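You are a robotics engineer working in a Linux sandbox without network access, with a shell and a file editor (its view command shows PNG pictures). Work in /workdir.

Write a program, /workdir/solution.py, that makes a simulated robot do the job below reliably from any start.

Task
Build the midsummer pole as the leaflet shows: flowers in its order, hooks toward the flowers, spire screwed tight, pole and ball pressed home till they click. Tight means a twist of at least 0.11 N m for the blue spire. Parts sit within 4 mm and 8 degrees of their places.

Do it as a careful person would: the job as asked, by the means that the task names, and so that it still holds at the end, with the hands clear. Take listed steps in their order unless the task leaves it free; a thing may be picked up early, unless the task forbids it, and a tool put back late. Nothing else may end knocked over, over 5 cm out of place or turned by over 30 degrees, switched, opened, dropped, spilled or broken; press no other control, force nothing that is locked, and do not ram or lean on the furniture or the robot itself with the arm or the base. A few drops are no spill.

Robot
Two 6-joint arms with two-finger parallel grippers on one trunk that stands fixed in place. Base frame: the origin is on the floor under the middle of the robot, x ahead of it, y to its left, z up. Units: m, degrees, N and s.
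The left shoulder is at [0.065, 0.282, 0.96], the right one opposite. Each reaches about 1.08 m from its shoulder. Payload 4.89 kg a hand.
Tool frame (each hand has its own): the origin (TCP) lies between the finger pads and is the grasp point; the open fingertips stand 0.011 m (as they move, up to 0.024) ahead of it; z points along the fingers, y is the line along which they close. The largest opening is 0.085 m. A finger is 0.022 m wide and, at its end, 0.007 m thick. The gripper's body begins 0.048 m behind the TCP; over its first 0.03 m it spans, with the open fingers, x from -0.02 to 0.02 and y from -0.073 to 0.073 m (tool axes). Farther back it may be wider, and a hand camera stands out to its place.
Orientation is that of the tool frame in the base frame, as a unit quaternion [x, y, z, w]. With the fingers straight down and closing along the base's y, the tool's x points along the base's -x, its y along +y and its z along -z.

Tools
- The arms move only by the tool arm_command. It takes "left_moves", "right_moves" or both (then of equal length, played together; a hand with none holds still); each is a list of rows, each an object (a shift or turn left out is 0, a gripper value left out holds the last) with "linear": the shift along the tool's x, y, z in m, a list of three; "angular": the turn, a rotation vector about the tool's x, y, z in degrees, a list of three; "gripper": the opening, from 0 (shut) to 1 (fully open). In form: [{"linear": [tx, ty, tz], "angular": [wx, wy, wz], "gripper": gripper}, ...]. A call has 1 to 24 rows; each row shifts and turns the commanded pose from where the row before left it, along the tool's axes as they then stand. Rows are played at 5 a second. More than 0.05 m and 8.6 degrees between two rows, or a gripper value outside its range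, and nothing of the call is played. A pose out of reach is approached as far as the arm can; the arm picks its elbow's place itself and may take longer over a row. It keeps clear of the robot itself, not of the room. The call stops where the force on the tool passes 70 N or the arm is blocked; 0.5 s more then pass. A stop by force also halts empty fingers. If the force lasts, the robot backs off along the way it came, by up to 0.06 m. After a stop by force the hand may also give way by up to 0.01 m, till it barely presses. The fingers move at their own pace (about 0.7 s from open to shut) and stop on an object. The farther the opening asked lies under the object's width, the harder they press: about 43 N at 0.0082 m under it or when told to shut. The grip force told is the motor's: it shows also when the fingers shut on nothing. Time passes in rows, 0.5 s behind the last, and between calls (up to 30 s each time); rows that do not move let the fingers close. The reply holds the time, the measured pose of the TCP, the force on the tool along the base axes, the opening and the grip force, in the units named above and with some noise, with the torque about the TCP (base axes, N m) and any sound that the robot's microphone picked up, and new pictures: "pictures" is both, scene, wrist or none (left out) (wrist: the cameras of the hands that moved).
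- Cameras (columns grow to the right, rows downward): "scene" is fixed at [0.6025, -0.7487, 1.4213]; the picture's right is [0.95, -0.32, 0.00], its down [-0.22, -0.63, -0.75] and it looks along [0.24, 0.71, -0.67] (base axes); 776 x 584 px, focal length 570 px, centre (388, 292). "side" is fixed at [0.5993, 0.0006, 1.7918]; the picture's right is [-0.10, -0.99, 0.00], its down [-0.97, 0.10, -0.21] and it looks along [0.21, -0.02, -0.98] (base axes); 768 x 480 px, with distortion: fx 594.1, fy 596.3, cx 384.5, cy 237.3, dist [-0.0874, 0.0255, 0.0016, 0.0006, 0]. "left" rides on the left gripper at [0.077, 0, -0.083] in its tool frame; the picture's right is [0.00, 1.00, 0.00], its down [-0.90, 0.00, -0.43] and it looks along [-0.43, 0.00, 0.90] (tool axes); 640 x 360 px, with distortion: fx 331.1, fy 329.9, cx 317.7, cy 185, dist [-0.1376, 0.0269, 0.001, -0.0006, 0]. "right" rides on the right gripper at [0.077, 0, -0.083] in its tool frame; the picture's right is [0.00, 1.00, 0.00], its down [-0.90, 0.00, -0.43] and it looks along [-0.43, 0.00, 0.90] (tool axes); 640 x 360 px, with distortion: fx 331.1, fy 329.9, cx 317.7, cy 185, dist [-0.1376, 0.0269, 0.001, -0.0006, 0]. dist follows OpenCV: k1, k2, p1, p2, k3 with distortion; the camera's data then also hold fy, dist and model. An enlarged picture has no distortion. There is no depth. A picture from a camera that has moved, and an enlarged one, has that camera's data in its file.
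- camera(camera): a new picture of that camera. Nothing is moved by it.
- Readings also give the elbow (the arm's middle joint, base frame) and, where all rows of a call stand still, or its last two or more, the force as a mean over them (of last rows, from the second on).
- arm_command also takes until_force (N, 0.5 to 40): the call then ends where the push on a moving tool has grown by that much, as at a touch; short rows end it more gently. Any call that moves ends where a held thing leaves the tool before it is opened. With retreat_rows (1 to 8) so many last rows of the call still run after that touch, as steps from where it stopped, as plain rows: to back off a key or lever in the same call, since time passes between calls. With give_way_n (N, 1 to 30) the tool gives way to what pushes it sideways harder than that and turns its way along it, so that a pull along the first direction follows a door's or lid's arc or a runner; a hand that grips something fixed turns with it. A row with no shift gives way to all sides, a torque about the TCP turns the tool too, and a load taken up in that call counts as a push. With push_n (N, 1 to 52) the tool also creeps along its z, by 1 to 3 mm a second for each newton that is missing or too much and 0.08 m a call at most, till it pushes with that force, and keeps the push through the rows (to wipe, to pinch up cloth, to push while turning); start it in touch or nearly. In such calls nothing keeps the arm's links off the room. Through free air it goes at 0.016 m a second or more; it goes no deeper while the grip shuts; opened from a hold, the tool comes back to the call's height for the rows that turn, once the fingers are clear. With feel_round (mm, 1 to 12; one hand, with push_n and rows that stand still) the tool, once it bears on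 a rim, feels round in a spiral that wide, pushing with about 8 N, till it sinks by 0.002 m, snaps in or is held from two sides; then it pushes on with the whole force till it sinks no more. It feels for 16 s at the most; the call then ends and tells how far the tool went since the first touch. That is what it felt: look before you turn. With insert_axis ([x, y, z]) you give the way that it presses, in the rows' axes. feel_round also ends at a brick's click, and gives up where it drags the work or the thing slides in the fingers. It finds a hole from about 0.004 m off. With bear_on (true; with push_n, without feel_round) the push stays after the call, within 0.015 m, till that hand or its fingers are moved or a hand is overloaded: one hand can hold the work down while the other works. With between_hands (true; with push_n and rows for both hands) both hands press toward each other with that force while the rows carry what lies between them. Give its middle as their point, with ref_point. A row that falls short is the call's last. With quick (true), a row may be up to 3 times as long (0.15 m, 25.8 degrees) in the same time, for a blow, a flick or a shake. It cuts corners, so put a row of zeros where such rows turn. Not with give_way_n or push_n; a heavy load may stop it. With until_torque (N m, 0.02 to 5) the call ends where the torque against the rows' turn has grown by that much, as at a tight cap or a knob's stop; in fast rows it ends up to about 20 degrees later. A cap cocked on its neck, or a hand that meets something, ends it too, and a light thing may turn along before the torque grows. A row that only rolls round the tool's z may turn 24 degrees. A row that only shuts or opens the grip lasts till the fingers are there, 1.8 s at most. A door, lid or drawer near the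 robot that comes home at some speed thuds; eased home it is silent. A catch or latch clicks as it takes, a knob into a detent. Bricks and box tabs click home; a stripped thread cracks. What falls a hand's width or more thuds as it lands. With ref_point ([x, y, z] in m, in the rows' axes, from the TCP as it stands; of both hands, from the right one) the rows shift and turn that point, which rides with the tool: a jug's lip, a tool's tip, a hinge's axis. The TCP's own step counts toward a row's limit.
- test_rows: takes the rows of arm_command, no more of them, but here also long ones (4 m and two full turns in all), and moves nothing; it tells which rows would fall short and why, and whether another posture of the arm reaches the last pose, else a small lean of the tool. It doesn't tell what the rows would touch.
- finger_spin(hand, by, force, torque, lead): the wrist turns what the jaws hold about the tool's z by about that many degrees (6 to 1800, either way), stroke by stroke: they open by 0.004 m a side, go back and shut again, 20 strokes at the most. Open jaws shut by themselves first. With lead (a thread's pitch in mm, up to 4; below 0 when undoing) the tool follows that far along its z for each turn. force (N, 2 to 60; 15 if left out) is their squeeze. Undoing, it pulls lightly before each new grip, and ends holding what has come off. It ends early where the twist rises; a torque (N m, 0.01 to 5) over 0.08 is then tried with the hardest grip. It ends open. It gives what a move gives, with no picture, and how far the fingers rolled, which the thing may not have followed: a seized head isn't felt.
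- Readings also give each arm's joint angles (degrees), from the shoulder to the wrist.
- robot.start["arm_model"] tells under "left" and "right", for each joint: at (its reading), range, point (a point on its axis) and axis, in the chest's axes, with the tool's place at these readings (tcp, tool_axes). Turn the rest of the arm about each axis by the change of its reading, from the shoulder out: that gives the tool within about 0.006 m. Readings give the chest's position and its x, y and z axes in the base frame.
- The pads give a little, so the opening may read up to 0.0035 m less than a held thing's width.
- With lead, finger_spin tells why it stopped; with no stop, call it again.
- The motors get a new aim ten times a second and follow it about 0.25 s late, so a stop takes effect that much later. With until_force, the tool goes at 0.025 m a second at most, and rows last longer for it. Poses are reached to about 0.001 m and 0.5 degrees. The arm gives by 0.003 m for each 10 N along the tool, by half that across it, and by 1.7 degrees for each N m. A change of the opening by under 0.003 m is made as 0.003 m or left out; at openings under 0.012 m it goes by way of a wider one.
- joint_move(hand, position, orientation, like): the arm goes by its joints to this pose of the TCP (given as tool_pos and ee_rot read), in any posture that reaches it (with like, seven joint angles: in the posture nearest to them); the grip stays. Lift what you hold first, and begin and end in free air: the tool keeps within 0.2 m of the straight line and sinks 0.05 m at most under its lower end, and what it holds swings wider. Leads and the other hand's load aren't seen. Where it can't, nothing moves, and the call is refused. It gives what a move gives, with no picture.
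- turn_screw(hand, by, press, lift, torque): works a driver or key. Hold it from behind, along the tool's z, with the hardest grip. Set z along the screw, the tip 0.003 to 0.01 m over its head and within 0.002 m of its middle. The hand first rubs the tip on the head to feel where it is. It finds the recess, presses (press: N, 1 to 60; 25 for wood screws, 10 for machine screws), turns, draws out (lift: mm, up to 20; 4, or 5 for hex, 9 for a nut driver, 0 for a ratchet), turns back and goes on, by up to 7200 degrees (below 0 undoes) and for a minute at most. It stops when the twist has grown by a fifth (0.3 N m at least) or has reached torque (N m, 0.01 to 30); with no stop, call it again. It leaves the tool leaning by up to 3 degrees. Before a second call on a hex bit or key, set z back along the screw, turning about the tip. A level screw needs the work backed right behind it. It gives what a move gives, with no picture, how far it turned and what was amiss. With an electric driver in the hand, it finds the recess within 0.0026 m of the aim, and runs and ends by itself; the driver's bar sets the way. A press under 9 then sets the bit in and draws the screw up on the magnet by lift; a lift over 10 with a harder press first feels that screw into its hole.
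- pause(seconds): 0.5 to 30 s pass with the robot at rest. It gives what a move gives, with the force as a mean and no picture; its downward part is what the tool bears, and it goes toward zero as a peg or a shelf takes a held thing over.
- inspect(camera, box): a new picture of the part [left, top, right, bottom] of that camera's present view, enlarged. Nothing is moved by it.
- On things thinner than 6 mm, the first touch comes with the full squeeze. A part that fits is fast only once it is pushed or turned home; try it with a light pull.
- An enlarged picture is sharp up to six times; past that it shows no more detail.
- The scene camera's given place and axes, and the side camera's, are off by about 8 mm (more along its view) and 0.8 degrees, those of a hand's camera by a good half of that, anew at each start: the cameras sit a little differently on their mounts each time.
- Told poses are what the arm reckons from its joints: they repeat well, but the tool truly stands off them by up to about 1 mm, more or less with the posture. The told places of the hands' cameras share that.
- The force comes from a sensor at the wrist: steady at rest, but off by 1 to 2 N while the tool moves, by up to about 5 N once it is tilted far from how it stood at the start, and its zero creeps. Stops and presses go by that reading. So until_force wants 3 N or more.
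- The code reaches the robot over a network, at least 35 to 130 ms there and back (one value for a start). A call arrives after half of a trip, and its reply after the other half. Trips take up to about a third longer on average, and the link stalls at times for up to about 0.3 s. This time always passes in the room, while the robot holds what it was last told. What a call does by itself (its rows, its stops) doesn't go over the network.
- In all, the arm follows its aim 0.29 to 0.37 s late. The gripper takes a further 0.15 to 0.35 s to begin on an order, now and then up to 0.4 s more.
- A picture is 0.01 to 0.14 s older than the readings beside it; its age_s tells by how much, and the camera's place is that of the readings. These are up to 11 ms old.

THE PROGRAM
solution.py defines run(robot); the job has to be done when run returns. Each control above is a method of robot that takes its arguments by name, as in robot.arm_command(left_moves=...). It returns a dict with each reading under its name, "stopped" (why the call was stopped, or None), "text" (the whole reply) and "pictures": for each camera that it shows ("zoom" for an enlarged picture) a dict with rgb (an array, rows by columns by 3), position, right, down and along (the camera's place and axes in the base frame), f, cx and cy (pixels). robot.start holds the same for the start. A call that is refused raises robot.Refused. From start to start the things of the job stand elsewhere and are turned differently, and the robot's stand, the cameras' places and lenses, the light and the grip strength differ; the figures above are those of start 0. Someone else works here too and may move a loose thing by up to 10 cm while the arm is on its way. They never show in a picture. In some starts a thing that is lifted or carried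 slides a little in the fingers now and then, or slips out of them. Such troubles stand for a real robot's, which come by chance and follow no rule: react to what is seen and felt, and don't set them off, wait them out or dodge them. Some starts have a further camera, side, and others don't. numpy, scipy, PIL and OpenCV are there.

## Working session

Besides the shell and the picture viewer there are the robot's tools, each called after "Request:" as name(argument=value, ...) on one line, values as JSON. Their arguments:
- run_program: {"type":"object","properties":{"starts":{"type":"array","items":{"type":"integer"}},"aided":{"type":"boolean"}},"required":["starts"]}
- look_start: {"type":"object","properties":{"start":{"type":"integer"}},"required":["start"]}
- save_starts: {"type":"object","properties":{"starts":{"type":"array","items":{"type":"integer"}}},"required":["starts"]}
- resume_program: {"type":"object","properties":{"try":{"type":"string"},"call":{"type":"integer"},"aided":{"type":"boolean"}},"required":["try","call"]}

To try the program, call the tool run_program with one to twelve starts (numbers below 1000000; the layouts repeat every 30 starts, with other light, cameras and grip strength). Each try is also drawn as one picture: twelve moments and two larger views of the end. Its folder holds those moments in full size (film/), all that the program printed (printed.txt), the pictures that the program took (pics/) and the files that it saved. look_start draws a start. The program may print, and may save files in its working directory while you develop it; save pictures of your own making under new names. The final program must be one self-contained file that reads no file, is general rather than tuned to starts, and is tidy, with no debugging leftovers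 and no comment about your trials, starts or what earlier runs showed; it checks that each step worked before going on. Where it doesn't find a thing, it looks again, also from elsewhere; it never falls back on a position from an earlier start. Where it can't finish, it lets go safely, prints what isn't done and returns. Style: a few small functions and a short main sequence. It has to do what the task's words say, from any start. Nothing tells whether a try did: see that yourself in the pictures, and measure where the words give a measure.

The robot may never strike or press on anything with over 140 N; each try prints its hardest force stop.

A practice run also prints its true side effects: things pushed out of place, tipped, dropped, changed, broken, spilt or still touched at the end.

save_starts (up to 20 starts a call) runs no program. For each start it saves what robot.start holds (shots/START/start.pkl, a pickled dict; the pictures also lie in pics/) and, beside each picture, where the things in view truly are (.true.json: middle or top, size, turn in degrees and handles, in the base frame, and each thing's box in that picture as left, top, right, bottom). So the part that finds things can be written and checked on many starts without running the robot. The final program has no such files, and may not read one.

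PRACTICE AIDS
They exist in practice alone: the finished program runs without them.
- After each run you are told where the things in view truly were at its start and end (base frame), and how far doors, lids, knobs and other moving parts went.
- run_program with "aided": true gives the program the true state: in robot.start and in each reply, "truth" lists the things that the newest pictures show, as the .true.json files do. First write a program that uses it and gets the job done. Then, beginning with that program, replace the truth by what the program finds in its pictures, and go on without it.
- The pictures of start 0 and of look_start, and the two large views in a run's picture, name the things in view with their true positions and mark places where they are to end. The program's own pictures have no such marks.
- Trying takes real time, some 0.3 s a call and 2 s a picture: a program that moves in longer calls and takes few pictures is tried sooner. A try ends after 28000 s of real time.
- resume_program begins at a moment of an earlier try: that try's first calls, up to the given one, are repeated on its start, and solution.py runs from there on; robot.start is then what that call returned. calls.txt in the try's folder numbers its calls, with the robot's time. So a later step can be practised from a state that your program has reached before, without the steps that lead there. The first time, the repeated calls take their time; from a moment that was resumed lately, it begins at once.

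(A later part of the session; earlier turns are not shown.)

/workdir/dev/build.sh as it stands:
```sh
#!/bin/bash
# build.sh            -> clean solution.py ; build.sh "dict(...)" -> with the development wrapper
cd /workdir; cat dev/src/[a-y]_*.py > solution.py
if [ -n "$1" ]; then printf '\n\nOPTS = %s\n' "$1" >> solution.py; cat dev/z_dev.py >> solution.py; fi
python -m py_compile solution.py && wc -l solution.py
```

```bash
cd /workdir; cp shots/113/start.pkl dev/case/start.pkl; dev/build.sh "dict(state='/workdir/dev/case/state000.pkl',call=513,case=1)"; cat dev/src/f_job.py
```

```text
1513 solution.py
# ---------------------------------------------------------------- the steps

TIGHT = .13     # twist (N m) that has to be felt on the spire
GIVE = .4 * MM  # how far a newton bends the arm and the pole
STROKE = (1, 2, 4, 6, 9, *range(12, 69, 4), 70, 71)      # degrees, eased at both ends


def approach(bench, part):
    """Brings a hand before the part and looks closely where it is; gives the plan for it."""
    kind = part.kind
    for _ in range(6):
        if part.found is None:
            bench.find(part)
        first, views = plan(bench, part), []
        arm, ready = first.arm, part.pose @ first.take @ STANDOFF
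        if kind is POLE:    # only its square top shows how it is turned
            views = [bench.look(arm, apply(part.pose, (0, 0, .2)), .24, azimuth, 25, .12) for azimuth in (-35, 10)]
        bench.travel(arm, ready, first.grip.opening)
        views.append(arm.view(kind.middle(part.pose), .04 + np.ptp(kind.solid[:, 1:], axis=0).max()))
        match = fit_resting(kind, part.pose, views)
        needed = .3 if norm(kind.middle(match.pose) - kind.middle(part.pose)) < 4 * MM else .55
        if match.matched[-1] > needed * (match.looked[-1] + 10):
            part.found = match.pose
            for way in plan(bench, part), first:
                if way.arm is arm and close(ready, part.pose @ way.take @ STANDOFF, 15, 16):
                    return way
        elif close(part.pose, part.seat, 20, 45) and not close(part.pose, part.seat, .1, .1):
            part.found = part.seat      # it may sit better than it seemed to
        else:
            part.found = None
    raise Mishap(f'the {part.name} is not seen clearly')


def grasp(bench, part):
    """Closes a hand on the part; gives the plan for it."""
    way = approach(bench, part)
    arm, target = way.arm, part.pose @ way.take
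    arm.move(target @ STANDOFF, opening=way.grip.opening)
    arm.move(target, until_force=8)
    arm.part, arm.grip, arm.hold, arm.heard = part, way.grip, way.hold, ''
    if close(arm.pose, target, 3, 3):
        arm.set_fingers(0)
    if abs(arm.opening - way.grip.width) > 4:
        let_go(arm)
        part.found = None
        raise Mishap(f'the fingers missed the {part.name}')
    if part.source is None:
        part.source = part.found
    return way


def check_grip(arm):
    if not arm.holding:
        raise Mishap(f'the {arm.part.name} is not in the hand')


def withdraw(arm):
    """Lifts the held part clear of what it rests on, or off its seat."""
    kind, seat = arm.part.kind, arm.part.seat
    off = kind.middle(arm.pose @ inv(arm.hold)) - kind.middle(seat)
    clear = shift(z=(kind.depth + kind.waits[1]) * MM - off[2]) @ arm.pose
    if norm(off[:2]) > .015 or off[2] < -.015:
        arm.move(shift(z=.045) @ arm.pose)
    elif any(arm.move(clear, until_force=8) for _ in range(2)):     # letting up on a push also ends a move
        arm.move(shift(*-kind.waits[0] * MM * seat[:3, 0]) @ arm.pose, until_force=8)


def let_go(arm):
    arm.set_fingers(min(arm.grip.opening, arm.grip.width + 10))
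    arm.part = None
    arm.move(arm.pose @ STANDOFF)


def put_down(bench, arm, pose):
    bench.travel(arm, shift(z=.04) @ pose @ arm.hold)
    check_grip(arm)
    arm.follow(line(arm.pose, (0, 0, -.045), 3), until_force=4)
    arm.part.found = None if arm.part.kind is BALL else pose    # the ball may roll
    let_go(arm)


def lay_aside(bench, arm):
    """Puts the held part down on a free patch of the table, upright if it can, or else back in its rack."""
    for pose in stopovers(bench, arm.part) + [arm.part.source]:
        _, (hold,) = handling(bench, arm.part, pose, [(arm, arm.grip, arm.sense(arm.pose))])
        if hold is not None:
            arm.hold = min(arm.part.kind.turns @ arm.hold, key=lambda twin: norm(twin - hold))
            return put_down(bench, arm, pose)
    raise Mishap(f'there is no place to put the {arm.part.name} down')


def fetch(bench, part):
    """Gets the part into a hand that can mount it, with a change of grip on the table if need be; gives the arm."""
    for _ in range(REGRIPS + 2):
        way = grasp(bench, part)
        withdraw(way.arm)
        check_grip(way.arm)
        if way.stopover is not None:
            put_down(bench, way.arm, way.stopover)
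        elif part.kind is BALL and part.found[2, 2] < .999:     # only standing shows just where its hole is
            lay_aside(bench, way.arm)
        else:
            return way.arm
    raise Mishap(f'there is no grip to mount the {part.name} with')


def watch(bench, arm, part, angle):
    """Sets the other hand's camera on the seat, at about this angle to the working hand."""
    other = bench.other(arm)
    working = heading((part.seat @ arm.hold)[:3, 2])
    azimuth = arm.outward * np.clip(arm.outward * working + angle, 25, 80)
    spot = apply(part.seat, (0, 0, (part.kind.depth + 15) * MM))
    poses = [other.eye_on(spot, distance, azimuth, tilt) for distance, tilt in product((.33, .38, .45), (42, 52, 62))]
    pose = max(poses, key=lambda pose: min(bench.spacing(other, pose), ELBOW_ROOM) - (other.strain(pose) > 100))
    if not close(other.pose, pose, 20, 8):
        bench.travel(other, pose)


def register(bench, parent, views):
    """Finds the parent, with what is on it, in the views, and trims each view to agree with that."""
    shape = [(colour, apply(inv(parent.pose) @ part.pose, cloud)) for part in [bench.foot] + bench.parts
             if part is parent or part.parent is parent and part.placed for colour, cloud in part.kind.shape]
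    freedom = (8, 8, 0, 0, 0, 5 * (parent.kind.symmetry == 360))
    match = refit(shape, parent.pose, views, shift(*parent.pose[:3, 3]), freedom, [np.eye(4)], drift=.7)
    if match.share < .3:
        bench.find_foot([arm.view(bench.foot.pose[:3, 3], 1) for arm in bench.arms])
        raise Mishap(f'the {parent.name} is not where it was')
    if parent.kind in BARS:
        bench.foot.found = shift(*(match.pose - parent.pose)[:3, 3]) @ bench.foot.pose
        parent.settle(match.pose)
    else:
        bench.foot.found = match.pose @ inv(parent.pose) @ bench.foot.pose
    for view, drift in zip(views, match.drifts):
        view.pose = inv(drift) @ view.pose


def measure(bench, arm, part, angle=100):
    """Sees the part, in the hand or on its seat, from the working hand and from the side; gives its pose."""
    kind = part.kind

    def expected():
        return arm.pose @ inv(arm.hold) if arm.part else part.seat

    watch(bench, arm, part, angle)
    spot = (apply(part.seat, (0, 0, kind.depth * MM)) + apply(expected(), (0, 0, kind.waist * MM / 2))) / 2
    views = [hand.view(spot, .12 + np.ptp(kind.solid[:, 1]) / 4) for hand in (arm, bench.other(arm))]
    register(bench, part.parent, views)
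    guess = expected()
    frame = shift(*kind.middle(guess)) @ turn('z', heading(arm.pose[:3, 2]))
    freedom = (6, 3, 6, 2, 6, 6 * bool(kind.symmetry))
    sags = [shift(z=-sag * MM) for sag in ((0, 7, 14, 21) if arm.part else (0, -7))]
    match = refit(kind.shape, guess, views, frame, freedom, sags)
    if match.share < .25:
        raise Mishap(f'the {part.name} is not seen')
    return match.pose


def align(bench, arm, part):
    """Brings the part before its seat and finds how it sits in the fingers."""
    kind = part.kind
    waiting = shift(-kind.waits[0] * MM, 0, (kind.depth + kind.waits[1]) * MM)
    for _ in range(4):
        before = part.seat @ waiting @ arm.hold
        bench.travel(arm, before)
        check_grip(arm)
        arm.hold = inv(measure(bench, arm, part)) @ arm.pose
        if close(before, part.seat @ waiting @ arm.hold, 5, 7):
            return
    raise Mishap(f'the {part.name} does not hold still')


def lower(arm, part):
    """Lowers the part onto its seat, feeling for the way in if it catches."""
    kind = part.kind

    def offset():
        return (arm.pose @ inv(arm.hold) - part.seat)[:3, 3]

    def seated():
        return abs(offset()[2]) < 5.5 * MM and norm(offset()[:2]) < 4.5 * MM

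    if not arm.move(part.seat @ shift(z=(kind.depth + min(kind.waits[1], 3)) * MM) @ arm.hold, until_force=5):
        raise Mishap(f'the {part.name} met something')
    for _ in range(2):
        way = offset()[2] + 1.5 * MM
        slow = min(way, .024)
        poses = line(arm.pose, (0, 0, -slow), 1.5)
        arm.follow(poses + line(poses[-1], (0, 0, slow - way), 5), until_force=6)
        check_grip(arm)
        if not seated():
            arm.follow([arm.pose] * 3, push_n=6, feel_round=3, insert_axis=(-arm.pose[2, :3]).tolist())
        if seated():
            return
        if offset()[2] < 5.5 * MM:
            break
    raise Mishap(f'the {part.name} does not go in')


def click(arm, part):
    for force in (18, 25, 32):
        if 'snap' not in arm.heard:
            arm.follow(line(arm.pose, (0, 0, -.016), 1), until_force=force)
    if 'snap' not in arm.heard:
        raise Mishap(f'the {part.name} did not click')


def stroke(bench, arm, part):
    """Turns the spire by one stroke; gives the twist that it ends against, or None if the grip is poor."""

    def turned(angles):
        axis = shift(*part.seat[:3, 3])
        return [axis @ turn('z', -angle) @ inv(axis) @ arm.pose for angle in angles]

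    def give_way(force):    # the spire pulls the shut fingers toward its true axis
        across = arm.pose[:3, 1] * (1, 1, 0)
        bench.foot.found = shift(*GIVE * (force @ across) * across) @ bench.foot.pose

    start = shift(*part.seat[:3, 3]) @ turn('z', 35 - 20 * arm.outward) @ arm.grip.pose
    arm.move(start)
    if not close(arm.pose, start, 1.2, 2):
        arm.move(start)
    force = arm.force
    arm.set_fingers(0)
    if abs(arm.opening - arm.grip.width) > 2:
        return None
    give_way(arm.force - force)
    stopped = not arm.follow(turned(STROKE), until_torque=.2)
    if stopped:     # a stop backs off a little
        arm.follow(turned((2.5, 5)))
    force, twist = arm.force, arm.twist
    arm.set_fingers(arm.grip.width + 10)
    give_way(force - arm.force)
    return stopped * (twist - arm.twist)


def screw(bench, arm, part):
    """Turns the spire down until two strokes in a row end against more than the twist asked, and lets go."""
    bench.travel(bench.other(arm), bench.other(arm).home)
    arm.set_fingers(arm.grip.width + 10)
    for _ in range(3):
        twists = [0]
        while len(twists) < 25 and min(twists[-2:]) < TIGHT and (twist := stroke(bench, arm, part)) is not None:
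            twists.append(twist)
        let_go(arm)
        bench.find_foot([bench.look(arm, bench.foot.pose[:3, 3], .42, -15, 10)])    # it may have turned along
        part.found = part.seat
        if min(twists[-2:]) >= TIGHT:
            return
        bench.travel(arm, part.seat @ arm.hold @ STANDOFF)
        arm.move(part.seat @ arm.hold, until_force=8)
    let_go(arm)
    part.found = None
    raise Mishap('the spire does not get tight')


def confirm(bench, arm, part):
    """Checks by eye, twice where in doubt, that a part that is only set in, or hung on, sits in its place."""
    joint = shift(z=min(part.kind.waist, part.kind.depth) * MM)
    for angle in (100, 65):
        part.found = measure(bench, arm, part, angle)
        if close(part.found @ joint, part.seat @ joint, 4, 7):
            return
    raise Mishap(f'the {part.name} is not in its place')


def mount(bench, part, new_grip):
    arm = next((arm for arm in bench.arms if arm.part), None)
    if arm and new_grip:
        lay_aside(bench, arm)
    if not arm or new_grip:
        arm = fetch(bench, part)
    align(bench, arm, part)
    lower(arm, part)
    part.found = part.seat
    if part.kind is SPIRE:
        screw(bench, arm, part)
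    elif part.kind.clicks:
        click(arm, part)
        let_go(arm)
    else:
        let_go(arm)
        confirm(bench, arm, part)
    part.settle(part.found)


def install(bench, part):
    """Mounts the part; after a mishap it draws back and tries again, and after two it takes a new grip."""
    for attempt in range(6):
        try:
            return mount(bench, part, attempt % 2 == 0 or part.kind is BALL)
        except Mishap as trouble:
            print(f'Trouble: {trouble}.')
            for arm in bench.arms:
                if arm.holding:
                    withdraw(arm)
                elif arm.part:
                    part.found = part.seat if norm((arm.pose - part.seat)[:2, 3]) < .06 else None
                    let_go(arm)
    raise Mishap(f'the {part.name} could not be mounted')


def review(bench):
    """Looks the work over, twice where in doubt; gives the parts that have left their holes or hooks."""

    def seen(part):
        middle = part.kind.middle(part.pose)
        views = [arm.view(middle, .12) for arm in bench.arms]
        return fit(part.kind.shape, part.pose, views, shift(*middle), (3,) * 6, (5, 3, 2, 1.2), .7).share > .25

    doubtful = [part for part in bench.parts if part.kind.stands and not part.kind.clicks]
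    for azimuth, tilt in ((-25, 40), (-50, 30)):
        if doubtful:
            spot = apply(bench.foot.pose, (-.03, 0, .12))
            bench.find_foot([bench.look(arm, spot, .38, azimuth, tilt) for arm in bench.arms])
            doubtful = [part for part in doubtful if not seen(part)]
    return doubtful


def stand_back(bench):
    """Puts down what is still in a hand, and takes both hands clear."""
    for arm in sorted(bench.arms, key=lambda arm: arm.part is None):
        try:
            if arm.part:
                lay_aside(bench, arm)
            bench.travel(arm, arm.home)
        except (Mishap, arm.robot.Refused) as trouble:
            print(f'The {arm.side} hand could not be taken clear: {trouble}.')


def run(robot):
    bench = Bench(robot)
    try:
        bench.survey()
        for part in bench.parts:
            install(bench, part)
        missing = review(bench)
        for part in missing:
            part.placed, part.found = False, None
        for part in missing:
            install(bench, part)
    except (Mishap, Lost, robot.Refused) as trouble:
        print(f'Stopped: {trouble}. Not done:', ', '.join(part.name for part in bench.parts if not part.placed))
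    stand_back(bench)
```

Request:
resume_program(try="044_start113", call=513)

```text
start 113: the program ran to its end; ended at 1092 s after 92 calls; force stops 0; side effects: none; picture: runs/046_start113/film.png
truly, at the start (base frame, m): pole foot middle [0.904, -0.039, 0.752], turned -102.0 degrees; long crossbar middle [0.735, -0.331, 0.747], turned -78.0 degrees; large wreath middle [0.736, 0.373, 0.771], turned -67.0 degrees; large wreath middle [0.765, 0.306, 0.771], turned -67.0 degrees; short crossbar middle [0.835, -0.278, 0.747], turned -78.0 degrees; small wreath middle [0.794, 0.24, 0.766], turned -67.0 degrees; small wreath middle [0.822, 0.174, 0.766], turned -67.0 degrees; pole sleeve middle [0.839, -0.385, 0.763], turned -82.0 degrees; white flower middle [0.9, 0.18, 0.775], turned -95.0 degrees; blue flower middle [0.965, 0.262, 0.775], turned -95.0 degrees; yellow flower middle [0.914, 0.354, 0.775], turned -95.0 degrees; pink flower middle [0.96, 0.204, 0.775], turned -95.0 degrees; red flower middle [0.905, 0.238, 0.775], turned -95.0 degrees; purple flower middle [0.91, 0.296, 0.775], turned -95.0 degrees; orange flower middle [0.97, 0.32, 0.775], turned -95.0 degrees; little birch middle [0.943, -0.284, 0.796], turned -93.0 degrees
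truly, at the end (base frame, m): pole foot middle [0.909, -0.04, 0.752], turned -111.0 degrees; long crossbar middle [0.914, -0.041, 0.915], turned -111.0 degrees; large wreath middle [0.871, -0.122, 0.898], turned -111.0 degrees; large wreath middle [0.941, 0.047, 0.898], turned -116.0 degrees; short crossbar middle [0.913, -0.042, 0.975], turned -112.0 degrees; small wreath middle [0.92, 0.001, 0.963], turned -111.0 degrees; small wreath middle [0.889, -0.077, 0.963], turned -112.0 degrees; pole sleeve middle [0.927, -0.047, 0.945], turned -71.0 degrees; white flower middle [0.905, 0.08, 0.775], turned -112.0 degrees; blue flower middle [0.894, 0.046, 0.775], turned -54.0 degrees; yellow flower middle [0.88, 0.011, 0.775], turned -170.0 degrees; pink flower middle [0.867, -0.024, 0.775], turned -169.0 degrees; red flower middle [0.854, -0.058, 0.775], turned -171.0 degrees; purple flower middle [0.841, -0.094, 0.775], turned -171.0 degrees; orange flower middle [0.828, -0.128, 0.775], turned -172.0 degrees; little birch middle [0.985, 0.041, 0.796], turned -87.0 degrees
```

```bash
cd /workdir; ls runs | tail -4; cat runs/046_start113/printed.txt; cut -c1-220 runs/046_start113/out.txt
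```

```text
044_start122
044_start125
044_start128
046_start113
    reg [514, 515] [ 0.1  0.7 -0. ] [ 0.  -0.  -0.3] 0.55 [122  99] drift [0.7 0.1]
   measure vs seat [-2.7  0.2  1.4] [-0.4  1.2 10.4] | vs guess [-2.7  0.2  1.4] [-0.4  1.2 10.4] free 0.62 [167  89]
  517 t=999.2 r travel<watch n=9 p=[ 780.4 -132.3 1084.8] F=[ 0.7 -1.  -0.3] T=[0.14, 0.07, 0.15] o=36.1
    reg [518, 519] [ 0.2 -0.3 -0. ] [-0.   0.  -0.6] 0.65 [119 135] drift [0.7 0.1]
   measure vs seat [-0.1  0.2  0.3] [-0.  -0.2  0.6] | vs guess [-0.1  0.2  0.3] [-0.  -0.2  0.6] free 0.64 [170 100]
CONFIRMED
INJECTED wrong pose
== small left wreath after call 519 t=999.2
   plan left c18 w40.8/54.8 6/48 > -22/52  cpu 1.2
  521 t=1005.2 r travel<approach n=17 p=[ 522.1 -520.9 1080.8] F=[ 0.2 -0.3 -0.1] T=[0.04, 0.03, 0.04] o=36.1
  523 t=1007.3 l travel<approach n=6 p=[ 863.2   -5.1 1016.4] F=[ 3.2 -0.4 -0.5] T=[0.05, 0.33, 0.1] o=54.8
    rest [524] [-3.2  0.7 -0. ] [  0.   -0.  -17.3] 0.64 [138]
   plan left c4 w40.8/54.8 -24/46 > -22/52  cpu 0.3
   plan left c4 w40.8/54.8 -24/46 > -22/52  cpu 0.3
  526 t=1010.1 l travel<approach n=6 p=[ 866.4   25.1 1017.2] F=[ 2.8 -0.4 -0.8] T=[0.04, 0.24, -0.04] o=54.8
    rest [527] [ 0.2  0.3 -0. ] [ 0.  -0.  12.8] 0.70 [147]
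   plan left c12 w40.8/54.8 -11/46 > -22/52  cpu 0.3
  528 t=1012.2 l grasp<fetch n=4 p=[ 862.7   13.2 1017.7] F=[ 2.8 -0.2 -0.7] T=[0.04, 0.26, 0.01] o=54.8
  529 t=1015.5 l grasp<fetch n=4 p=[905.7   4.8 976.1] F=[ 2.6 -0.7 -0.6] T=[0.07, 0.25, 0.07] o=54.8
  530 t=1017.7 l set_fingers<grasp n=1 p=[905.7   4.8 976.1] F=[ 2.5 -0.3 -0.7] T=[0.03, 0.22, 0.02] o=41.6
  531 t=1019.1 l withdraw<fetch n=3 p=[905.8   4.6 987.5] F=[ 3.2 -0.6 -1.3] T=[0.06, 0.24, 0.01] o=41.6
  532 t=1021.5 l withdraw<fetch n=3 p=[874.2  17.6 987.4] F=[ 3.5 -0.6 -0.9] T=[0.07, 0.32, 0.02] o=41.6
  534 t=1023.1 l travel<align n=4 p=[877.1  18.7 986.7] F=[ 3.6 -0.2 -1. ] T=[0.0, 0.26, -0.1] o=41.6
  536 t=1027.7 r travel<watch n=18 p=[ 882.2 -188.4 1084.1] F=[ 1.2 -1.5 -0.6] T=[0.22, 0.14, 0.18] o=36.1
    reg [537, 538] [-0.3  0.  -0. ] [-0.  -0.   0.5] 0.56 [100 101] drift [0.5 0.2]
   measure vs seat [-25.4  10.8  13. ] [-1.8 -5.3 -8.2] | vs guess [ 5.7 -2.  -0.6] [-2.1 -5.3 -7.7] held 0.71 [205  68]
  540 t=1029.7 l travel<align n=3 p=[873.   16.9 989.1] F=[ 3.6 -0.6 -0.6] T=[0.07, 0.34, 0.0] o=41.6
    reg [541, 542] [ 0.2 -0.1 -0. ] [ 0.  0. -0.] 0.54 [ 96 103] drift [0.5 0.1]
   measure vs seat [-31.7  12.1  13.9] [-0.3 -0.5 -1.2] | vs guess [ 0.3 -0.2  0.1] [-0.1 -0.5 -1.5] held 0.76 [218  55]
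  543 t=1032.6 l lower<mount n=3 p=[905.1   3.8 988.2] F=[ 3.1 -0.5 -0.8] T=[0.04, 0.28, 0.01] o=41.6
  544 t=1035.4 l lower<mount n=10 p=[905.    4.1 975.7] F=[ 3.2 -0.5  3.4] T=[0.08, 0.29, 0.04] o=41.6
  545 t=1036.8 l set_fingers<let_go n=1 p=[905.2   4.3 973.9] F=[ 3.2 -0.4  0.1] T=[0.05, 0.38, 0.01] o=51.3
  546 t=1038.1 l let_go<mount n=3 p=[ 863.5   13.  1016.1] F=[ 3.2 -0.6 -0.3] T=[0.07, 0.31, 0.01] o=51.3
    reg [547, 548] [-0.1  0.3 -0. ] [0.  0.  0.1] 0.58 [141  97] drift [0.6 0. ]
   measure vs seat [0.  0.1 0.5] [0.3 0.6 1.5] | vs guess [0.  0.1 0.5] [0.3 0.6 1.5] free 0.65 [170  73]
== small right wreath after call 548 t=1038.1
   plan left c4 w40.8/54.8 23/40 > -21/40  cpu 0.3
  550 t=1041.8 l travel<approach n=10 p=[777.3 158.1 824.7] F=[ 2.2 -1.3  0.5] T=[0.13, 0.31, 0.2] o=55.2
    rest [551] [-0.1 -1.5 -0. ] [ 0.  -0.   0.7] 0.85 [180]
   plan left c4 w40.8/54.8 23/52 > -21/52  cpu 0.3
  552 t=1043.6 l grasp<fetch n=3 p=[777.2 154.6 823.6] F=[ 1.9 -0.9  0.4] T=[0.08, 0.28, 0.18] o=55.2
  553 t=1046.9 l grasp<fetch n=3 p=[812.3 171.1 779.2] F=[ 2.  -1.1 -0.1] T=[0.11, 0.27, 0.19] o=55.2
  554 t=1049.1 l set_fingers<grasp n=1 p=[812.2 171.  779.1] F=[ 2.4 -1.   0.3] T=[0.09, 0.33, 0.19] o=40.5
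  555 t=1050.7 l withdraw<fetch n=4 p=[812.2 171.  824.1] F=[ 2.  -0.9  0.3] T=[0.08, 0.29, 0.14] o=40.5
  557 t=1055.2 r travel<align n=18 p=[ 521.2 -519.8 1079.5] F=[-0.2 -0.7 -0.6] T=[0.11, -0.05, 0.07] o=36.1
  559 t=1059.8 l travel<align n=18 p=[847.  -61.2 989. ] F=[ 2.7 -0.8 -0.1] T=[0.1, 0.34, 0.03] o=40.5
  561 t=1063.7 r travel<watch n=15 p=[ 851.7 -265.9 1086.3] F=[ 0.8 -1.6 -0.1] T=[0.19, 0.09, 0.12] o=36.1
    reg [562, 563] [ 0.2  0.1 -0. ] [ 0.   0.  -0.2] 0.61 [190 105] drift [0.3 0.2]
   measure vs seat [-32.1  12.1  13.1] [ 0.3 -0.2  0.1] | vs guess [ 0.8  0.5 -0.4] [ 0.2 -0.3 -0.3] held 0.75 [209  53]
  564 t=1066.6 l lower<mount n=3 p=[879.8 -73.3 988.8] F=[ 2.4  0.  -0.5] T=[0.0, 0.27, -0.04] o=40.5
  565 t=1069.3 l lower<mount n=10 p=[879.6 -73.  975.7] F=[ 2.3 -0.5  1.3] T=[0.07, 0.26, 0.01] o=40.5
  566 t=1070.5 l set_fingers<let_go n=1 p=[879.8 -73.  974.7] F=[ 2.5 -0.6 -0.5] T=[0.08, 0.26, 0.03] o=50.8
  567 t=1072.0 l let_go<mount n=4 p=[ 844.3  -59.3 1021.1] F=[ 2.7 -0.8 -0.5] T=[0.09, 0.28, -0.01] o=50.8
    reg [568, 569] [ 0.3  0.1 -0. ] [ 0.   0.  -0.2] 0.63 [249  98] drift [0.5 0.3]
   measure vs seat [ 0.2 -0.4  0.1] [0.3 0.5 0.3] | vs guess [ 0.2 -0.4  0.1] [0.3 0.5 0.3] free 0.73 [164 107]
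== review
  571 t=1075.1 l look<review n=8 p=[ 687.8   61.8 1002. ] F=[ 2.9 -0.1 -0.1] T=[0.04, 0.34, -0.06] o=50.8
  574 t=1078.6 r look<review n=12 p=[ 689.5 -136.  1002.5] F=[ 0.2 -0.8 -0.4] T=[0.11, -0.01, 0.11] o=36.1
    rest [572, 575] [ 0.2  0.2 -0. ] [-0.   0.   0.5] 0.54 [210 201]
   seen white flower [576, 577] 0.62 [76 68] [109 114] [0.3 0.3 1.2] [ 0.2 -0.8 -0.5]
   seen blue flower [578, 579] 0.63 [71 59] [98 99] [0.6 0.6 1.3] [-1.   1.9 -1.1]
   seen yellow flower [580, 581] 0.66 [69 64] [94 97] [1.  0.6 1. ] [ 0.1 -1.   0.2]
   seen pink flower [582, 583] 0.65 [66 64] [93 97] [ 0.8 -0.1  1. ] [-0.1 -0.9  1.1]
   seen red flower [584, 585] 0.68 [69 67] [94 95] [1.3 0.5 0.7] [-0.2 -1.   0.4]
   seen purple flower [586, 587] 0.63 [61 62] [92 92] [ 0.9 -0.5  0.7] [-0.3 -0.8 -0.3]
   seen orange flower [588, 589] 0.67 [68 68] [98 95] [ 0.8 -0.1  0.5] [-0.2 -0.6 -0.4]
   seen left birch [590, 591] 0.50 [101  42] [139 138] [-0.   1.4  1. ] [5.1 0.7 0.3]
   seen right birch [592, 593] 0.74 [105  97] [134 129] [ 1.6  0.8 -0.1] [ 3.  -5.5 -0.4]
   seen large left wreath [594, 595] 0.71 [172 144] [231 201] [ 3.6 -0.8  0.7] [ 0.4 -0.6 -5.2]
   seen large right wreath [596, 597] 0.68 [166 169] [229 251] [-1.5  2.2  0.3] [ 0.2 -0.2 -0. ]
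   seen small left wreath [598, 599] 0.66 [167 130] [228 211] [-0.4 -0.6  0.6] [-1.1  0.  -0.6]
   seen small right wreath [600, 601] 0.56 [170  69] [228 187] [-0.4  0.1  0.3] [ 0.1  0.1 -1.1]
   missing []
  603 t=1088.3 l travel<stand_back n=18 p=[ 521.   520.9 1080.2] F=[ 1.4 -0.2  0.2] T=[0.06, 0.22, 0.02] o=50.8
  605 t=1092.4 r travel<stand_back n=16 p=[ 520.8 -519.6 1081.1] F=[ 0.  -0.6 -0.5] T=[0.09, -0.01, 0.06] o=36.1
END t=1092.4 real=177
```

View /workdir/runs/046_start113/film.png

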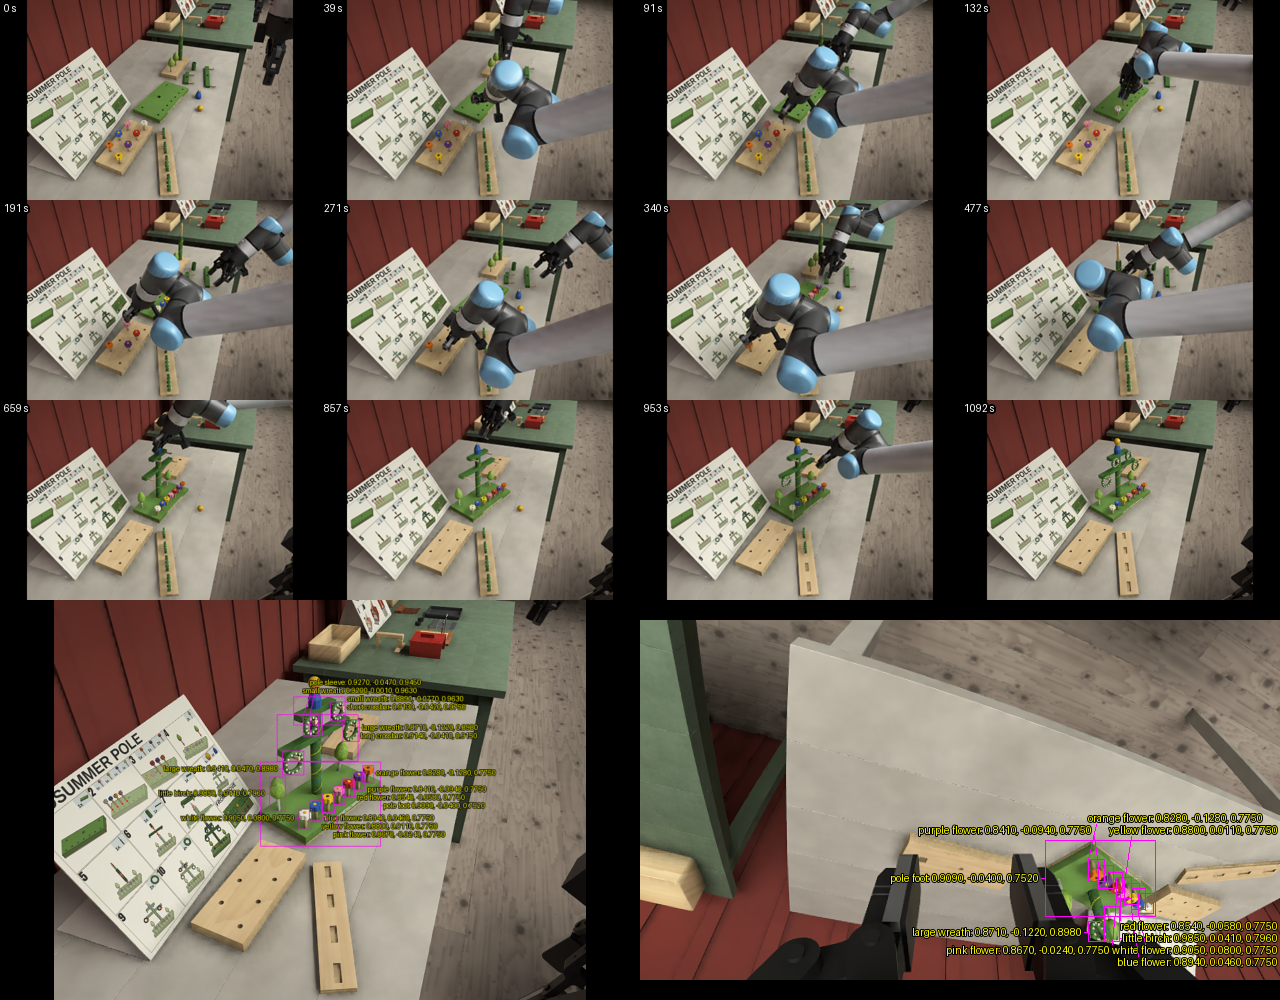

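```bash
cd /workdir; dev/build.sh; rm -rf dev/src_v12; cp -r dev/src dev/src_v12; grep -c "" solution.py; awk 'length>120' solution.py | wc -l; grep -n "open(\|pickle\|OPTS\|truth" solution.py
```

```text
1324 solution.py
1324
0
```

Request:
run_program(starts=[143,132,135,138])

```text
start 143: the program ran to its end; ended at 962 s after 548 calls; force stops 0; side effects: none; picture: runs/047_start143/film.png
truly, at the start (base frame, m): pole foot middle [0.904, -0.039, 0.752], turned -102.0 degrees; long crossbar middle [0.735, -0.331, 0.747], turned -78.0 degrees; large wreath middle [0.736, 0.373, 0.771], turned -67.0 degrees; large wreath middle [0.765, 0.306, 0.771], turned -67.0 degrees; short crossbar middle [0.835, -0.278, 0.747], turned -78.0 degrees; small wreath middle [0.794, 0.24, 0.766], turned -67.0 degrees; small wreath middle [0.822, 0.174, 0.766], turned -67.0 degrees; pole sleeve middle [0.839, -0.385, 0.763], turned -82.0 degrees; white flower middle [0.9, 0.18, 0.775], turned -95.0 degrees; blue flower middle [0.965, 0.262, 0.775], turned -95.0 degrees; yellow flower middle [0.914, 0.354, 0.775], turned -95.0 degrees; pink flower middle [0.96, 0.204, 0.775], turned -95.0 degrees; red flower middle [0.905, 0.238, 0.775], turned -95.0 degrees; purple flower middle [0.91, 0.296, 0.775], turned -95.0 degrees; orange flower middle [0.97, 0.32, 0.775], turned -95.0 degrees; little birch middle [0.943, -0.284, 0.796], turned -93.0 degrees
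truly, at the end (base frame, m): pole foot middle [0.911, -0.041, 0.752], turned -106.0 degrees; long crossbar middle [0.916, -0.042, 0.915], turned -106.0 degrees; large wreath middle [0.881, -0.127, 0.898], turned -107.0 degrees; large wreath middle [0.934, 0.048, 0.898], turned -107.0 degrees; short crossbar middle [0.916, -0.043, 0.975], turned -106.0 degrees; small wreath middle [0.918, 0.0, 0.963], turned -106.0 degrees; small wreath middle [0.895, -0.08, 0.963], turned -106.0 degrees; pole sleeve middle [0.93, -0.047, 0.945], turned -67.0 degrees; white flower middle [0.897, 0.078, 0.775], turned -107.0 degrees; blue flower middle [0.885, 0.044, 0.775], turned -48.0 degrees; yellow flower middle [0.877, 0.007, 0.775], turned -166.0 degrees; pink flower middle [0.867, -0.029, 0.775], turned -165.0 degrees; red flower middle [0.856, -0.065, 0.775], turned -168.0 degrees; purple flower middle [0.847, -0.1, 0.775], turned -165.0 degrees; orange flower middle [0.837, -0.136, 0.775], turned -166.0 degrees; little birch middle [0.922, -0.153, 0.796], turned -93.0 degrees

start 132: the program ran to its end; ended at 2121 s after 850 calls; force stops 0; side effects: mp wreath small1 on the floor; picture: runs/047_start132/film.png
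truly, at the start (base frame, m): pole foot middle [0.893, -0.049, 0.752], turned -85.0 degrees; long crossbar middle [0.743, -0.364, 0.747], turned -89.0 degrees; large wreath middle [0.748, 0.382, 0.771], turned -107.0 degrees; large wreath middle [0.727, 0.313, 0.771], turned -107.0 degrees; short crossbar middle [0.894, -0.284, 0.747], turned -93.0 degrees; small wreath middle [0.705, 0.244, 0.766], turned -107.0 degrees; small wreath middle [0.684, 0.176, 0.766], turned -107.0 degrees; pole sleeve middle [0.884, -0.406, 0.763], turned -121.0 degrees; white flower middle [0.859, 0.199, 0.775], turned -81.0 degrees; blue flower middle [0.902, 0.294, 0.775], turned -81.0 degrees; yellow flower middle [0.832, 0.371, 0.775], turned -81.0 degrees; pink flower middle [0.911, 0.236, 0.775], turned -81.0 degrees; red flower middle [0.85, 0.256, 0.775], turned -81.0 degrees; purple flower middle [0.841, 0.313, 0.775], turned -81.0 degrees; orange flower middle [0.893, 0.351, 0.775], turned -81.0 degrees; little birch middle [1.048, -0.175, 0.796], turned -87.0 degrees
truly, at the end (base frame, m): pole foot middle [0.898, -0.051, 0.752], turned -89.0 degrees; long crossbar middle [0.903, -0.05, 0.915], turned -89.0 degrees; large wreath middle [0.892, 0.041, 0.898], turned -89.0 degrees; large wreath middle [0.896, -0.143, 0.898], turned -88.0 degrees; short crossbar middle [0.902, -0.051, 0.975], turned -89.0 degrees; small wreath middle [0.892, -0.009, 0.963], turned -89.0 degrees; small wreath middle [-0.33, -2.839, 0.021], turned -112.0 degrees; pole sleeve middle [0.917, -0.051, 0.945], turned -96.0 degrees; white flower middle [0.849, 0.059, 0.775], turned -89.0 degrees; blue flower middle [0.851, 0.021, 0.775], turned -148.0 degrees; yellow flower middle [0.852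, -0.015, 0.775], turned -149.0 degrees; pink flower middle [0.852, -0.052, 0.775], turned -148.0 degrees; red flower middle [0.853, -0.089, 0.775], turned -149.0 degrees; purple flower middle [0.854, -0.126, 0.775], turned -148.0 degrees; orange flower middle [0.855, -0.163, 0.775], turned -149.0 degrees; little birch middle [0.936, 0.055, 0.796], turned -70.0 degrees
Trouble: the short bar is not in the hand.
Trouble: the left arm was stopped on its way.
Stopped: the small right wreath is not found. Not done: small right wreath

start 135: the program ran to its end; ended at 999 s after 561 calls; force stops 0; side effects: none; picture: runs/047_start135/film.png
truly, at the start (base frame, m): pole foot middle [0.852, -0.045, 0.752], turned -90.0 degrees; long crossbar middle [0.656, -0.297, 0.747], turned -91.0 degrees; large wreath middle [0.737, 0.361, 0.771], turned -94.0 degrees; large wreath middle [0.732, 0.29, 0.771], turned -94.0 degrees; short crossbar middle [0.875, -0.258, 0.747], turned -106.0 degrees; small wreath middle [0.726, 0.218, 0.766], turned -94.0 degrees; small wreath middle [0.721, 0.146, 0.766], turned -94.0 degrees; pole sleeve middle [0.789, -0.376, 0.763], turned -65.0 degrees; white flower middle [0.872, 0.185, 0.775], turned -107.0 degrees; blue flower middle [0.954, 0.251, 0.775], turned -107.0 degrees; yellow flower middle [0.924, 0.351, 0.775], turned -107.0 degrees; pink flower middle [0.936, 0.195, 0.775], turned -107.0 degrees; red flower middle [0.89, 0.24, 0.775], turned -107.0 degrees; purple flower middle [0.907, 0.296, 0.775], turned -107.0 degrees; orange flower middle [0.971, 0.306, 0.775], turned -107.0 degrees; little birch middle [0.993, -0.198, 0.796], turned -67.0 degrees
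truly, at the end (base frame, m): pole foot middle [0.859, -0.046, 0.752], turned -94.0 degrees; long crossbar middle [0.864, -0.046, 0.915], turned -94.0 degrees; large wreath middle [0.861, 0.046, 0.899], turned -95.0 degrees; large wreath middle [0.847, -0.137, 0.898], turned -94.0 degrees; short crossbar middle [0.864, -0.046, 0.975], turned -93.0 degrees; small wreath middle [0.857, -0.004, 0.963], turned -94.0 degrees; small wreath middle [0.852, -0.087, 0.963], turned -95.0 degrees; pole sleeve middle [0.879, -0.047, 0.945], turned -53.0 degrees; white flower middle [0.821, 0.068, 0.775], turned -94.0 degrees; blue flower middle [0.818, 0.031, 0.775], turned 146.0 degrees; yellow flower middle [0.816, -0.006, 0.775], turned 146.0 degrees; pink flower middle [0.814, -0.042, 0.775], turned -153.0 degrees; red flower middle [0.811, -0.08, 0.775], turned -153.0 degrees; purple flower middle [0.808, -0.116, 0.775], turned 147.0 degrees; orange flower middle [0.806, -0.153, 0.775], turned 143.0 degrees; little birch middle [0.909, 0.053, 0.796], turned -60.0 degrees

start 138: the program ran to its end; ended at 954 s after 549 calls; force stops 0; side effects: none; picture: runs/047_start138/film.png
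truly, at the start (base frame, m): pole foot middle [0.851, -0.05, 0.752], turned -86.0 degrees; long crossbar middle [0.702, -0.333, 0.747], turned -101.0 degrees; large wreath middle [0.67, 0.367, 0.771], turned -85.0 degrees; large wreath middle [0.676, 0.296, 0.771], turned -85.0 degrees; short crossbar middle [0.797, -0.287, 0.747], turned -94.0 degrees; small wreath middle [0.682, 0.224, 0.766], turned -85.0 degrees; small wreath middle [0.688, 0.152, 0.766], turned -85.0 degrees; pole sleeve middle [0.777, -0.436, 0.763], turned -89.0 degrees; white flower middle [0.853, 0.201, 0.775], turned -105.0 degrees; blue flower middle [0.931, 0.271, 0.775], turned -105.0 degrees; yellow flower middle [0.897, 0.37, 0.775], turned -105.0 degrees; pink flower middle [0.916, 0.215, 0.775], turned -105.0 degrees; red flower middle [0.868, 0.257, 0.775], turned -105.0 degrees; purple flower middle [0.882, 0.313, 0.775], turned -105.0 degrees; orange flower middle [0.946, 0.327, 0.775], turned -105.0 degrees; little birch middle [0.991, -0.283, 0.796], turned -115.0 degrees
truly, at the end (base frame, m): pole foot middle [0.864, -0.051, 0.752], turned -94.0 degrees; long crossbar middle [0.869, -0.052, 0.915], turned -94.0 degrees; large wreath middle [0.853, -0.142, 0.898], turned -95.0 degrees; large wreath middle [0.866, 0.041, 0.898], turned -95.0 degrees; short crossbar middle [0.869, -0.052, 0.975], turned -94.0 degrees; small wreath middle [0.855, -0.093, 0.964], turned -95.0 degrees; small wreath middle [0.862, -0.009, 0.963], turned -95.0 degrees; pole sleeve middle [0.883, -0.053, 0.945], turned -55.0 degrees; white flower middle [0.826, 0.062, 0.775], turned -154.0 degrees; blue flower middle [0.824, 0.025, 0.775], turned -154.0 degrees; yellow flower middle [0.821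, -0.011, 0.775], turned 146.0 degrees; pink flower middle [0.818, -0.049, 0.775], turned -155.0 degrees; red flower middle [0.817, -0.085, 0.775], turned -154.0 degrees; purple flower middle [0.814, -0.122, 0.775], turned 147.0 degrees; orange flower middle [0.812, -0.159, 0.775], turned -155.0 degrees; little birch middle [0.897, -0.158, 0.796], turned -119.0 degrees
```

```bash
cd /workdir; cat runs/047_start132/printed.txt; sed -n '1,3p' runs/047_start132/calls.txt | cut -c1-200; grep -n -i "stop" runs/047_start132/calls.txt | cut -c1-200 | tail -12; echo; sed -n '500,600p' runs/047_start132/calls.txt | cut -c1-170; ls runs/047_start132/pics | tail -130 | tr '\n' ' '
```

```text
Trouble: the short bar is not in the hand.
Trouble: the left arm was stopped on its way.
Stopped: the small right wreath is not found. Not done: small right wreath
1 0.1 s test_rows
2 3.0 s arm_command
3 3.1 s inspect

500 983.7 s arm_command
501 983.8 s inspect
502 983.9 s inspect
503 986.4 s arm_command
504 990.0 s arm_command
505 991.3 s arm_command
506 992.8 s arm_command
507 992.9 s inspect
508 993.0 s inspect
509 993.7 s test_rows
510 997.8 s arm_command
511 997.9 s inspect
512 999.7 s arm_command
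513 1003.0 s arm_command
514 1005.1 s arm_command
515 1006.7 s arm_command
516 1006.9 s test_rows
517 1011.6 s arm_command
518 1011.7 s test_rows
519 1013.7 s arm_command
520 1013.7 s inspect
521 1013.9 s inspect
522 1016.5 s arm_command
523 1019.2 s arm_command
524 1020.5 s arm_command
525 1021.9 s arm_command
526 1021.9 s inspect
527 1022.0 s inspect
528 1022.7 s test_rows
529 1026.1 s arm_command
530 1026.2 s inspect
531 1027.9 s arm_command
532 1031.2 s arm_command
533 1033.4 s arm_command
534 1034.9 s arm_command
535 1035.0 s test_rows
536 1039.2 s arm_command
537 1039.4 s test_rows
538 1041.5 s arm_command
539 1043.3 s arm_command
540 1044.6 s arm_command
541 1044.7 s test_rows
542 1047.6 s arm_command
543 1047.7 s inspect
544 1047.8 s test_rows
545 1050.5 s arm_command
546 1050.6 s inspect
547 1050.8 s test_rows
548 1052.7 s arm_command
549 1052.8 s inspect
550 1052.9 s test_rows
551 1055.4 s arm_command
552 1055.5 s inspect
553 1055.6 s test_rows
554 1058.3 s arm_command
555 1058.4 s inspect
556 1058.5 s test_rows
557 1060.5 s arm_command
558 1060.5 s inspect
559 1090.6 s test_rows
560 1094.2 s arm_command
561 1094.2 s inspect
562 1094.4 s test_rows
563 1097.9 s arm_command
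564 1098.0 s inspect
565 1098.1 s test_rows
566 1101.8 s arm_command
567 1101.9 s test_rows
568 1104.8 s arm_command
569 1104.9 s inspect
570 1133.9 s test_rows
571 1139.2 s arm_command
572 1139.3 s inspect
573 1139.5 s test_rows
574 1144.4 s arm_command
575 1144.5 s test_rows
576 1148.0 s arm_command
577 1148.1 s inspect
578 1148.3 s test_rows
579 1153.4 s arm_command
580 1153.5 s inspect
581 1183.5 s test_rows
582 1188.5 s arm_command
583 1188.7 s inspect
584 1188.9 s test_rows
585 1192.4 s arm_command
586 1192.5 s inspect
587 1192.6 s test_rows
588 1195.5 s arm_command
589 1195.6 s inspect
590 1218.7 s test_rows
591 1223.9 s arm_command
592 1223.9 s inspect
593 1224.1 s test_rows
594 1227.4 s arm_command
595 1227.5 s inspect
596 1227.6 s test_rows
597 1230.5 s arm_command
598 1230.6 s inspect
599 1260.5 s test_rows
600 1266.0 s arm_command
704_zoom.json 704_zoom.png 707_zoom.json 707_zoom.png 710_zoom.json 710_zoom.png 713_zoom.json 713_zoom.png 716_zoom.json 716_zoom.png 719_zoom.json 719_zoom.png 722_zoom.json 722_zoom.png 725_zoom.json 725_zoom.png 729_zoom.json 729_zoom.png 732_zoom.json 732_zoom.png 735_zoom.json 735_zoom.png 738_zoom.json 738_zoom.png 741_zoom.json 741_zoom.png 744_zoom.json 744_zoom.png 747_zoom.json 747_zoom.png 750_zoom.json 750_zoom.png 753_zoom.json 753_zoom.png 756_zoom.json 756_zoom.png 759_zoom.json 759_zoom.png 763_zoom.json 763_zoom.png 766_zoom.json 766_zoom.png 769_zoom.json 769_zoom.png 772_zoom.json 772_zoom.png 775_zoom.json 775_zoom.png 778_zoom.json 778_zoom.png 781_zoom.json 781_zoom.png 784_zoom.json 784_zoom.png 788_zoom.json 788_zoom.png 793_zoom.json 793_zoom.png 799_zoom.json 799_zoom.png 802_zoom.json 802_zoom.png 805_zoom.json 805_zoom.png 809_zoom.json 809_zoom.png 812_zoom.json 812_zoom.png 815_zoom.json 815_zoom.png 818_zoom.json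 818_zoom.png 821_zoom.json 821_zoom.png 824_zoom.json 824_zoom.png 827_zoom.json 827_zoom.png 832_zoom.json 832_zoom.png 835_zoom.json 835_zoom.png 839_zoom.json 839_zoom.png 842_zoom.json 842_zoom.png 845_zoom.json 845_zoom.png 848_zoom.json 848_zoom.png 851_zoom.json 851_zoom.png 854_zoom.json 854_zoom.png 857_zoom.json 857_zoom.png 860_zoom.json 860_zoom.png 863_zoom.json 863_zoom.png 867_zoom.json 867_zoom.png 870_zoom.json 870_zoom.png 873_zoom.json 873_zoom.png 876_zoom.json 876_zoom.png 879_zoom.json 879_zoom.png 882_zoom.json 882_zoom.png 885_zoom.json 885_zoom.png 888_zoom.json 888_zoom.png 893_zoom.json 893_zoom.png 897_zoom.json 897_zoom.png 900_zoom.json 900_zoom.png 903_zoom.json 903_zoom.png 906_zoom.json 906_zoom.png 909_zoom.json 909_zoom.png 912_zoom.json 912_zoom.png 
```

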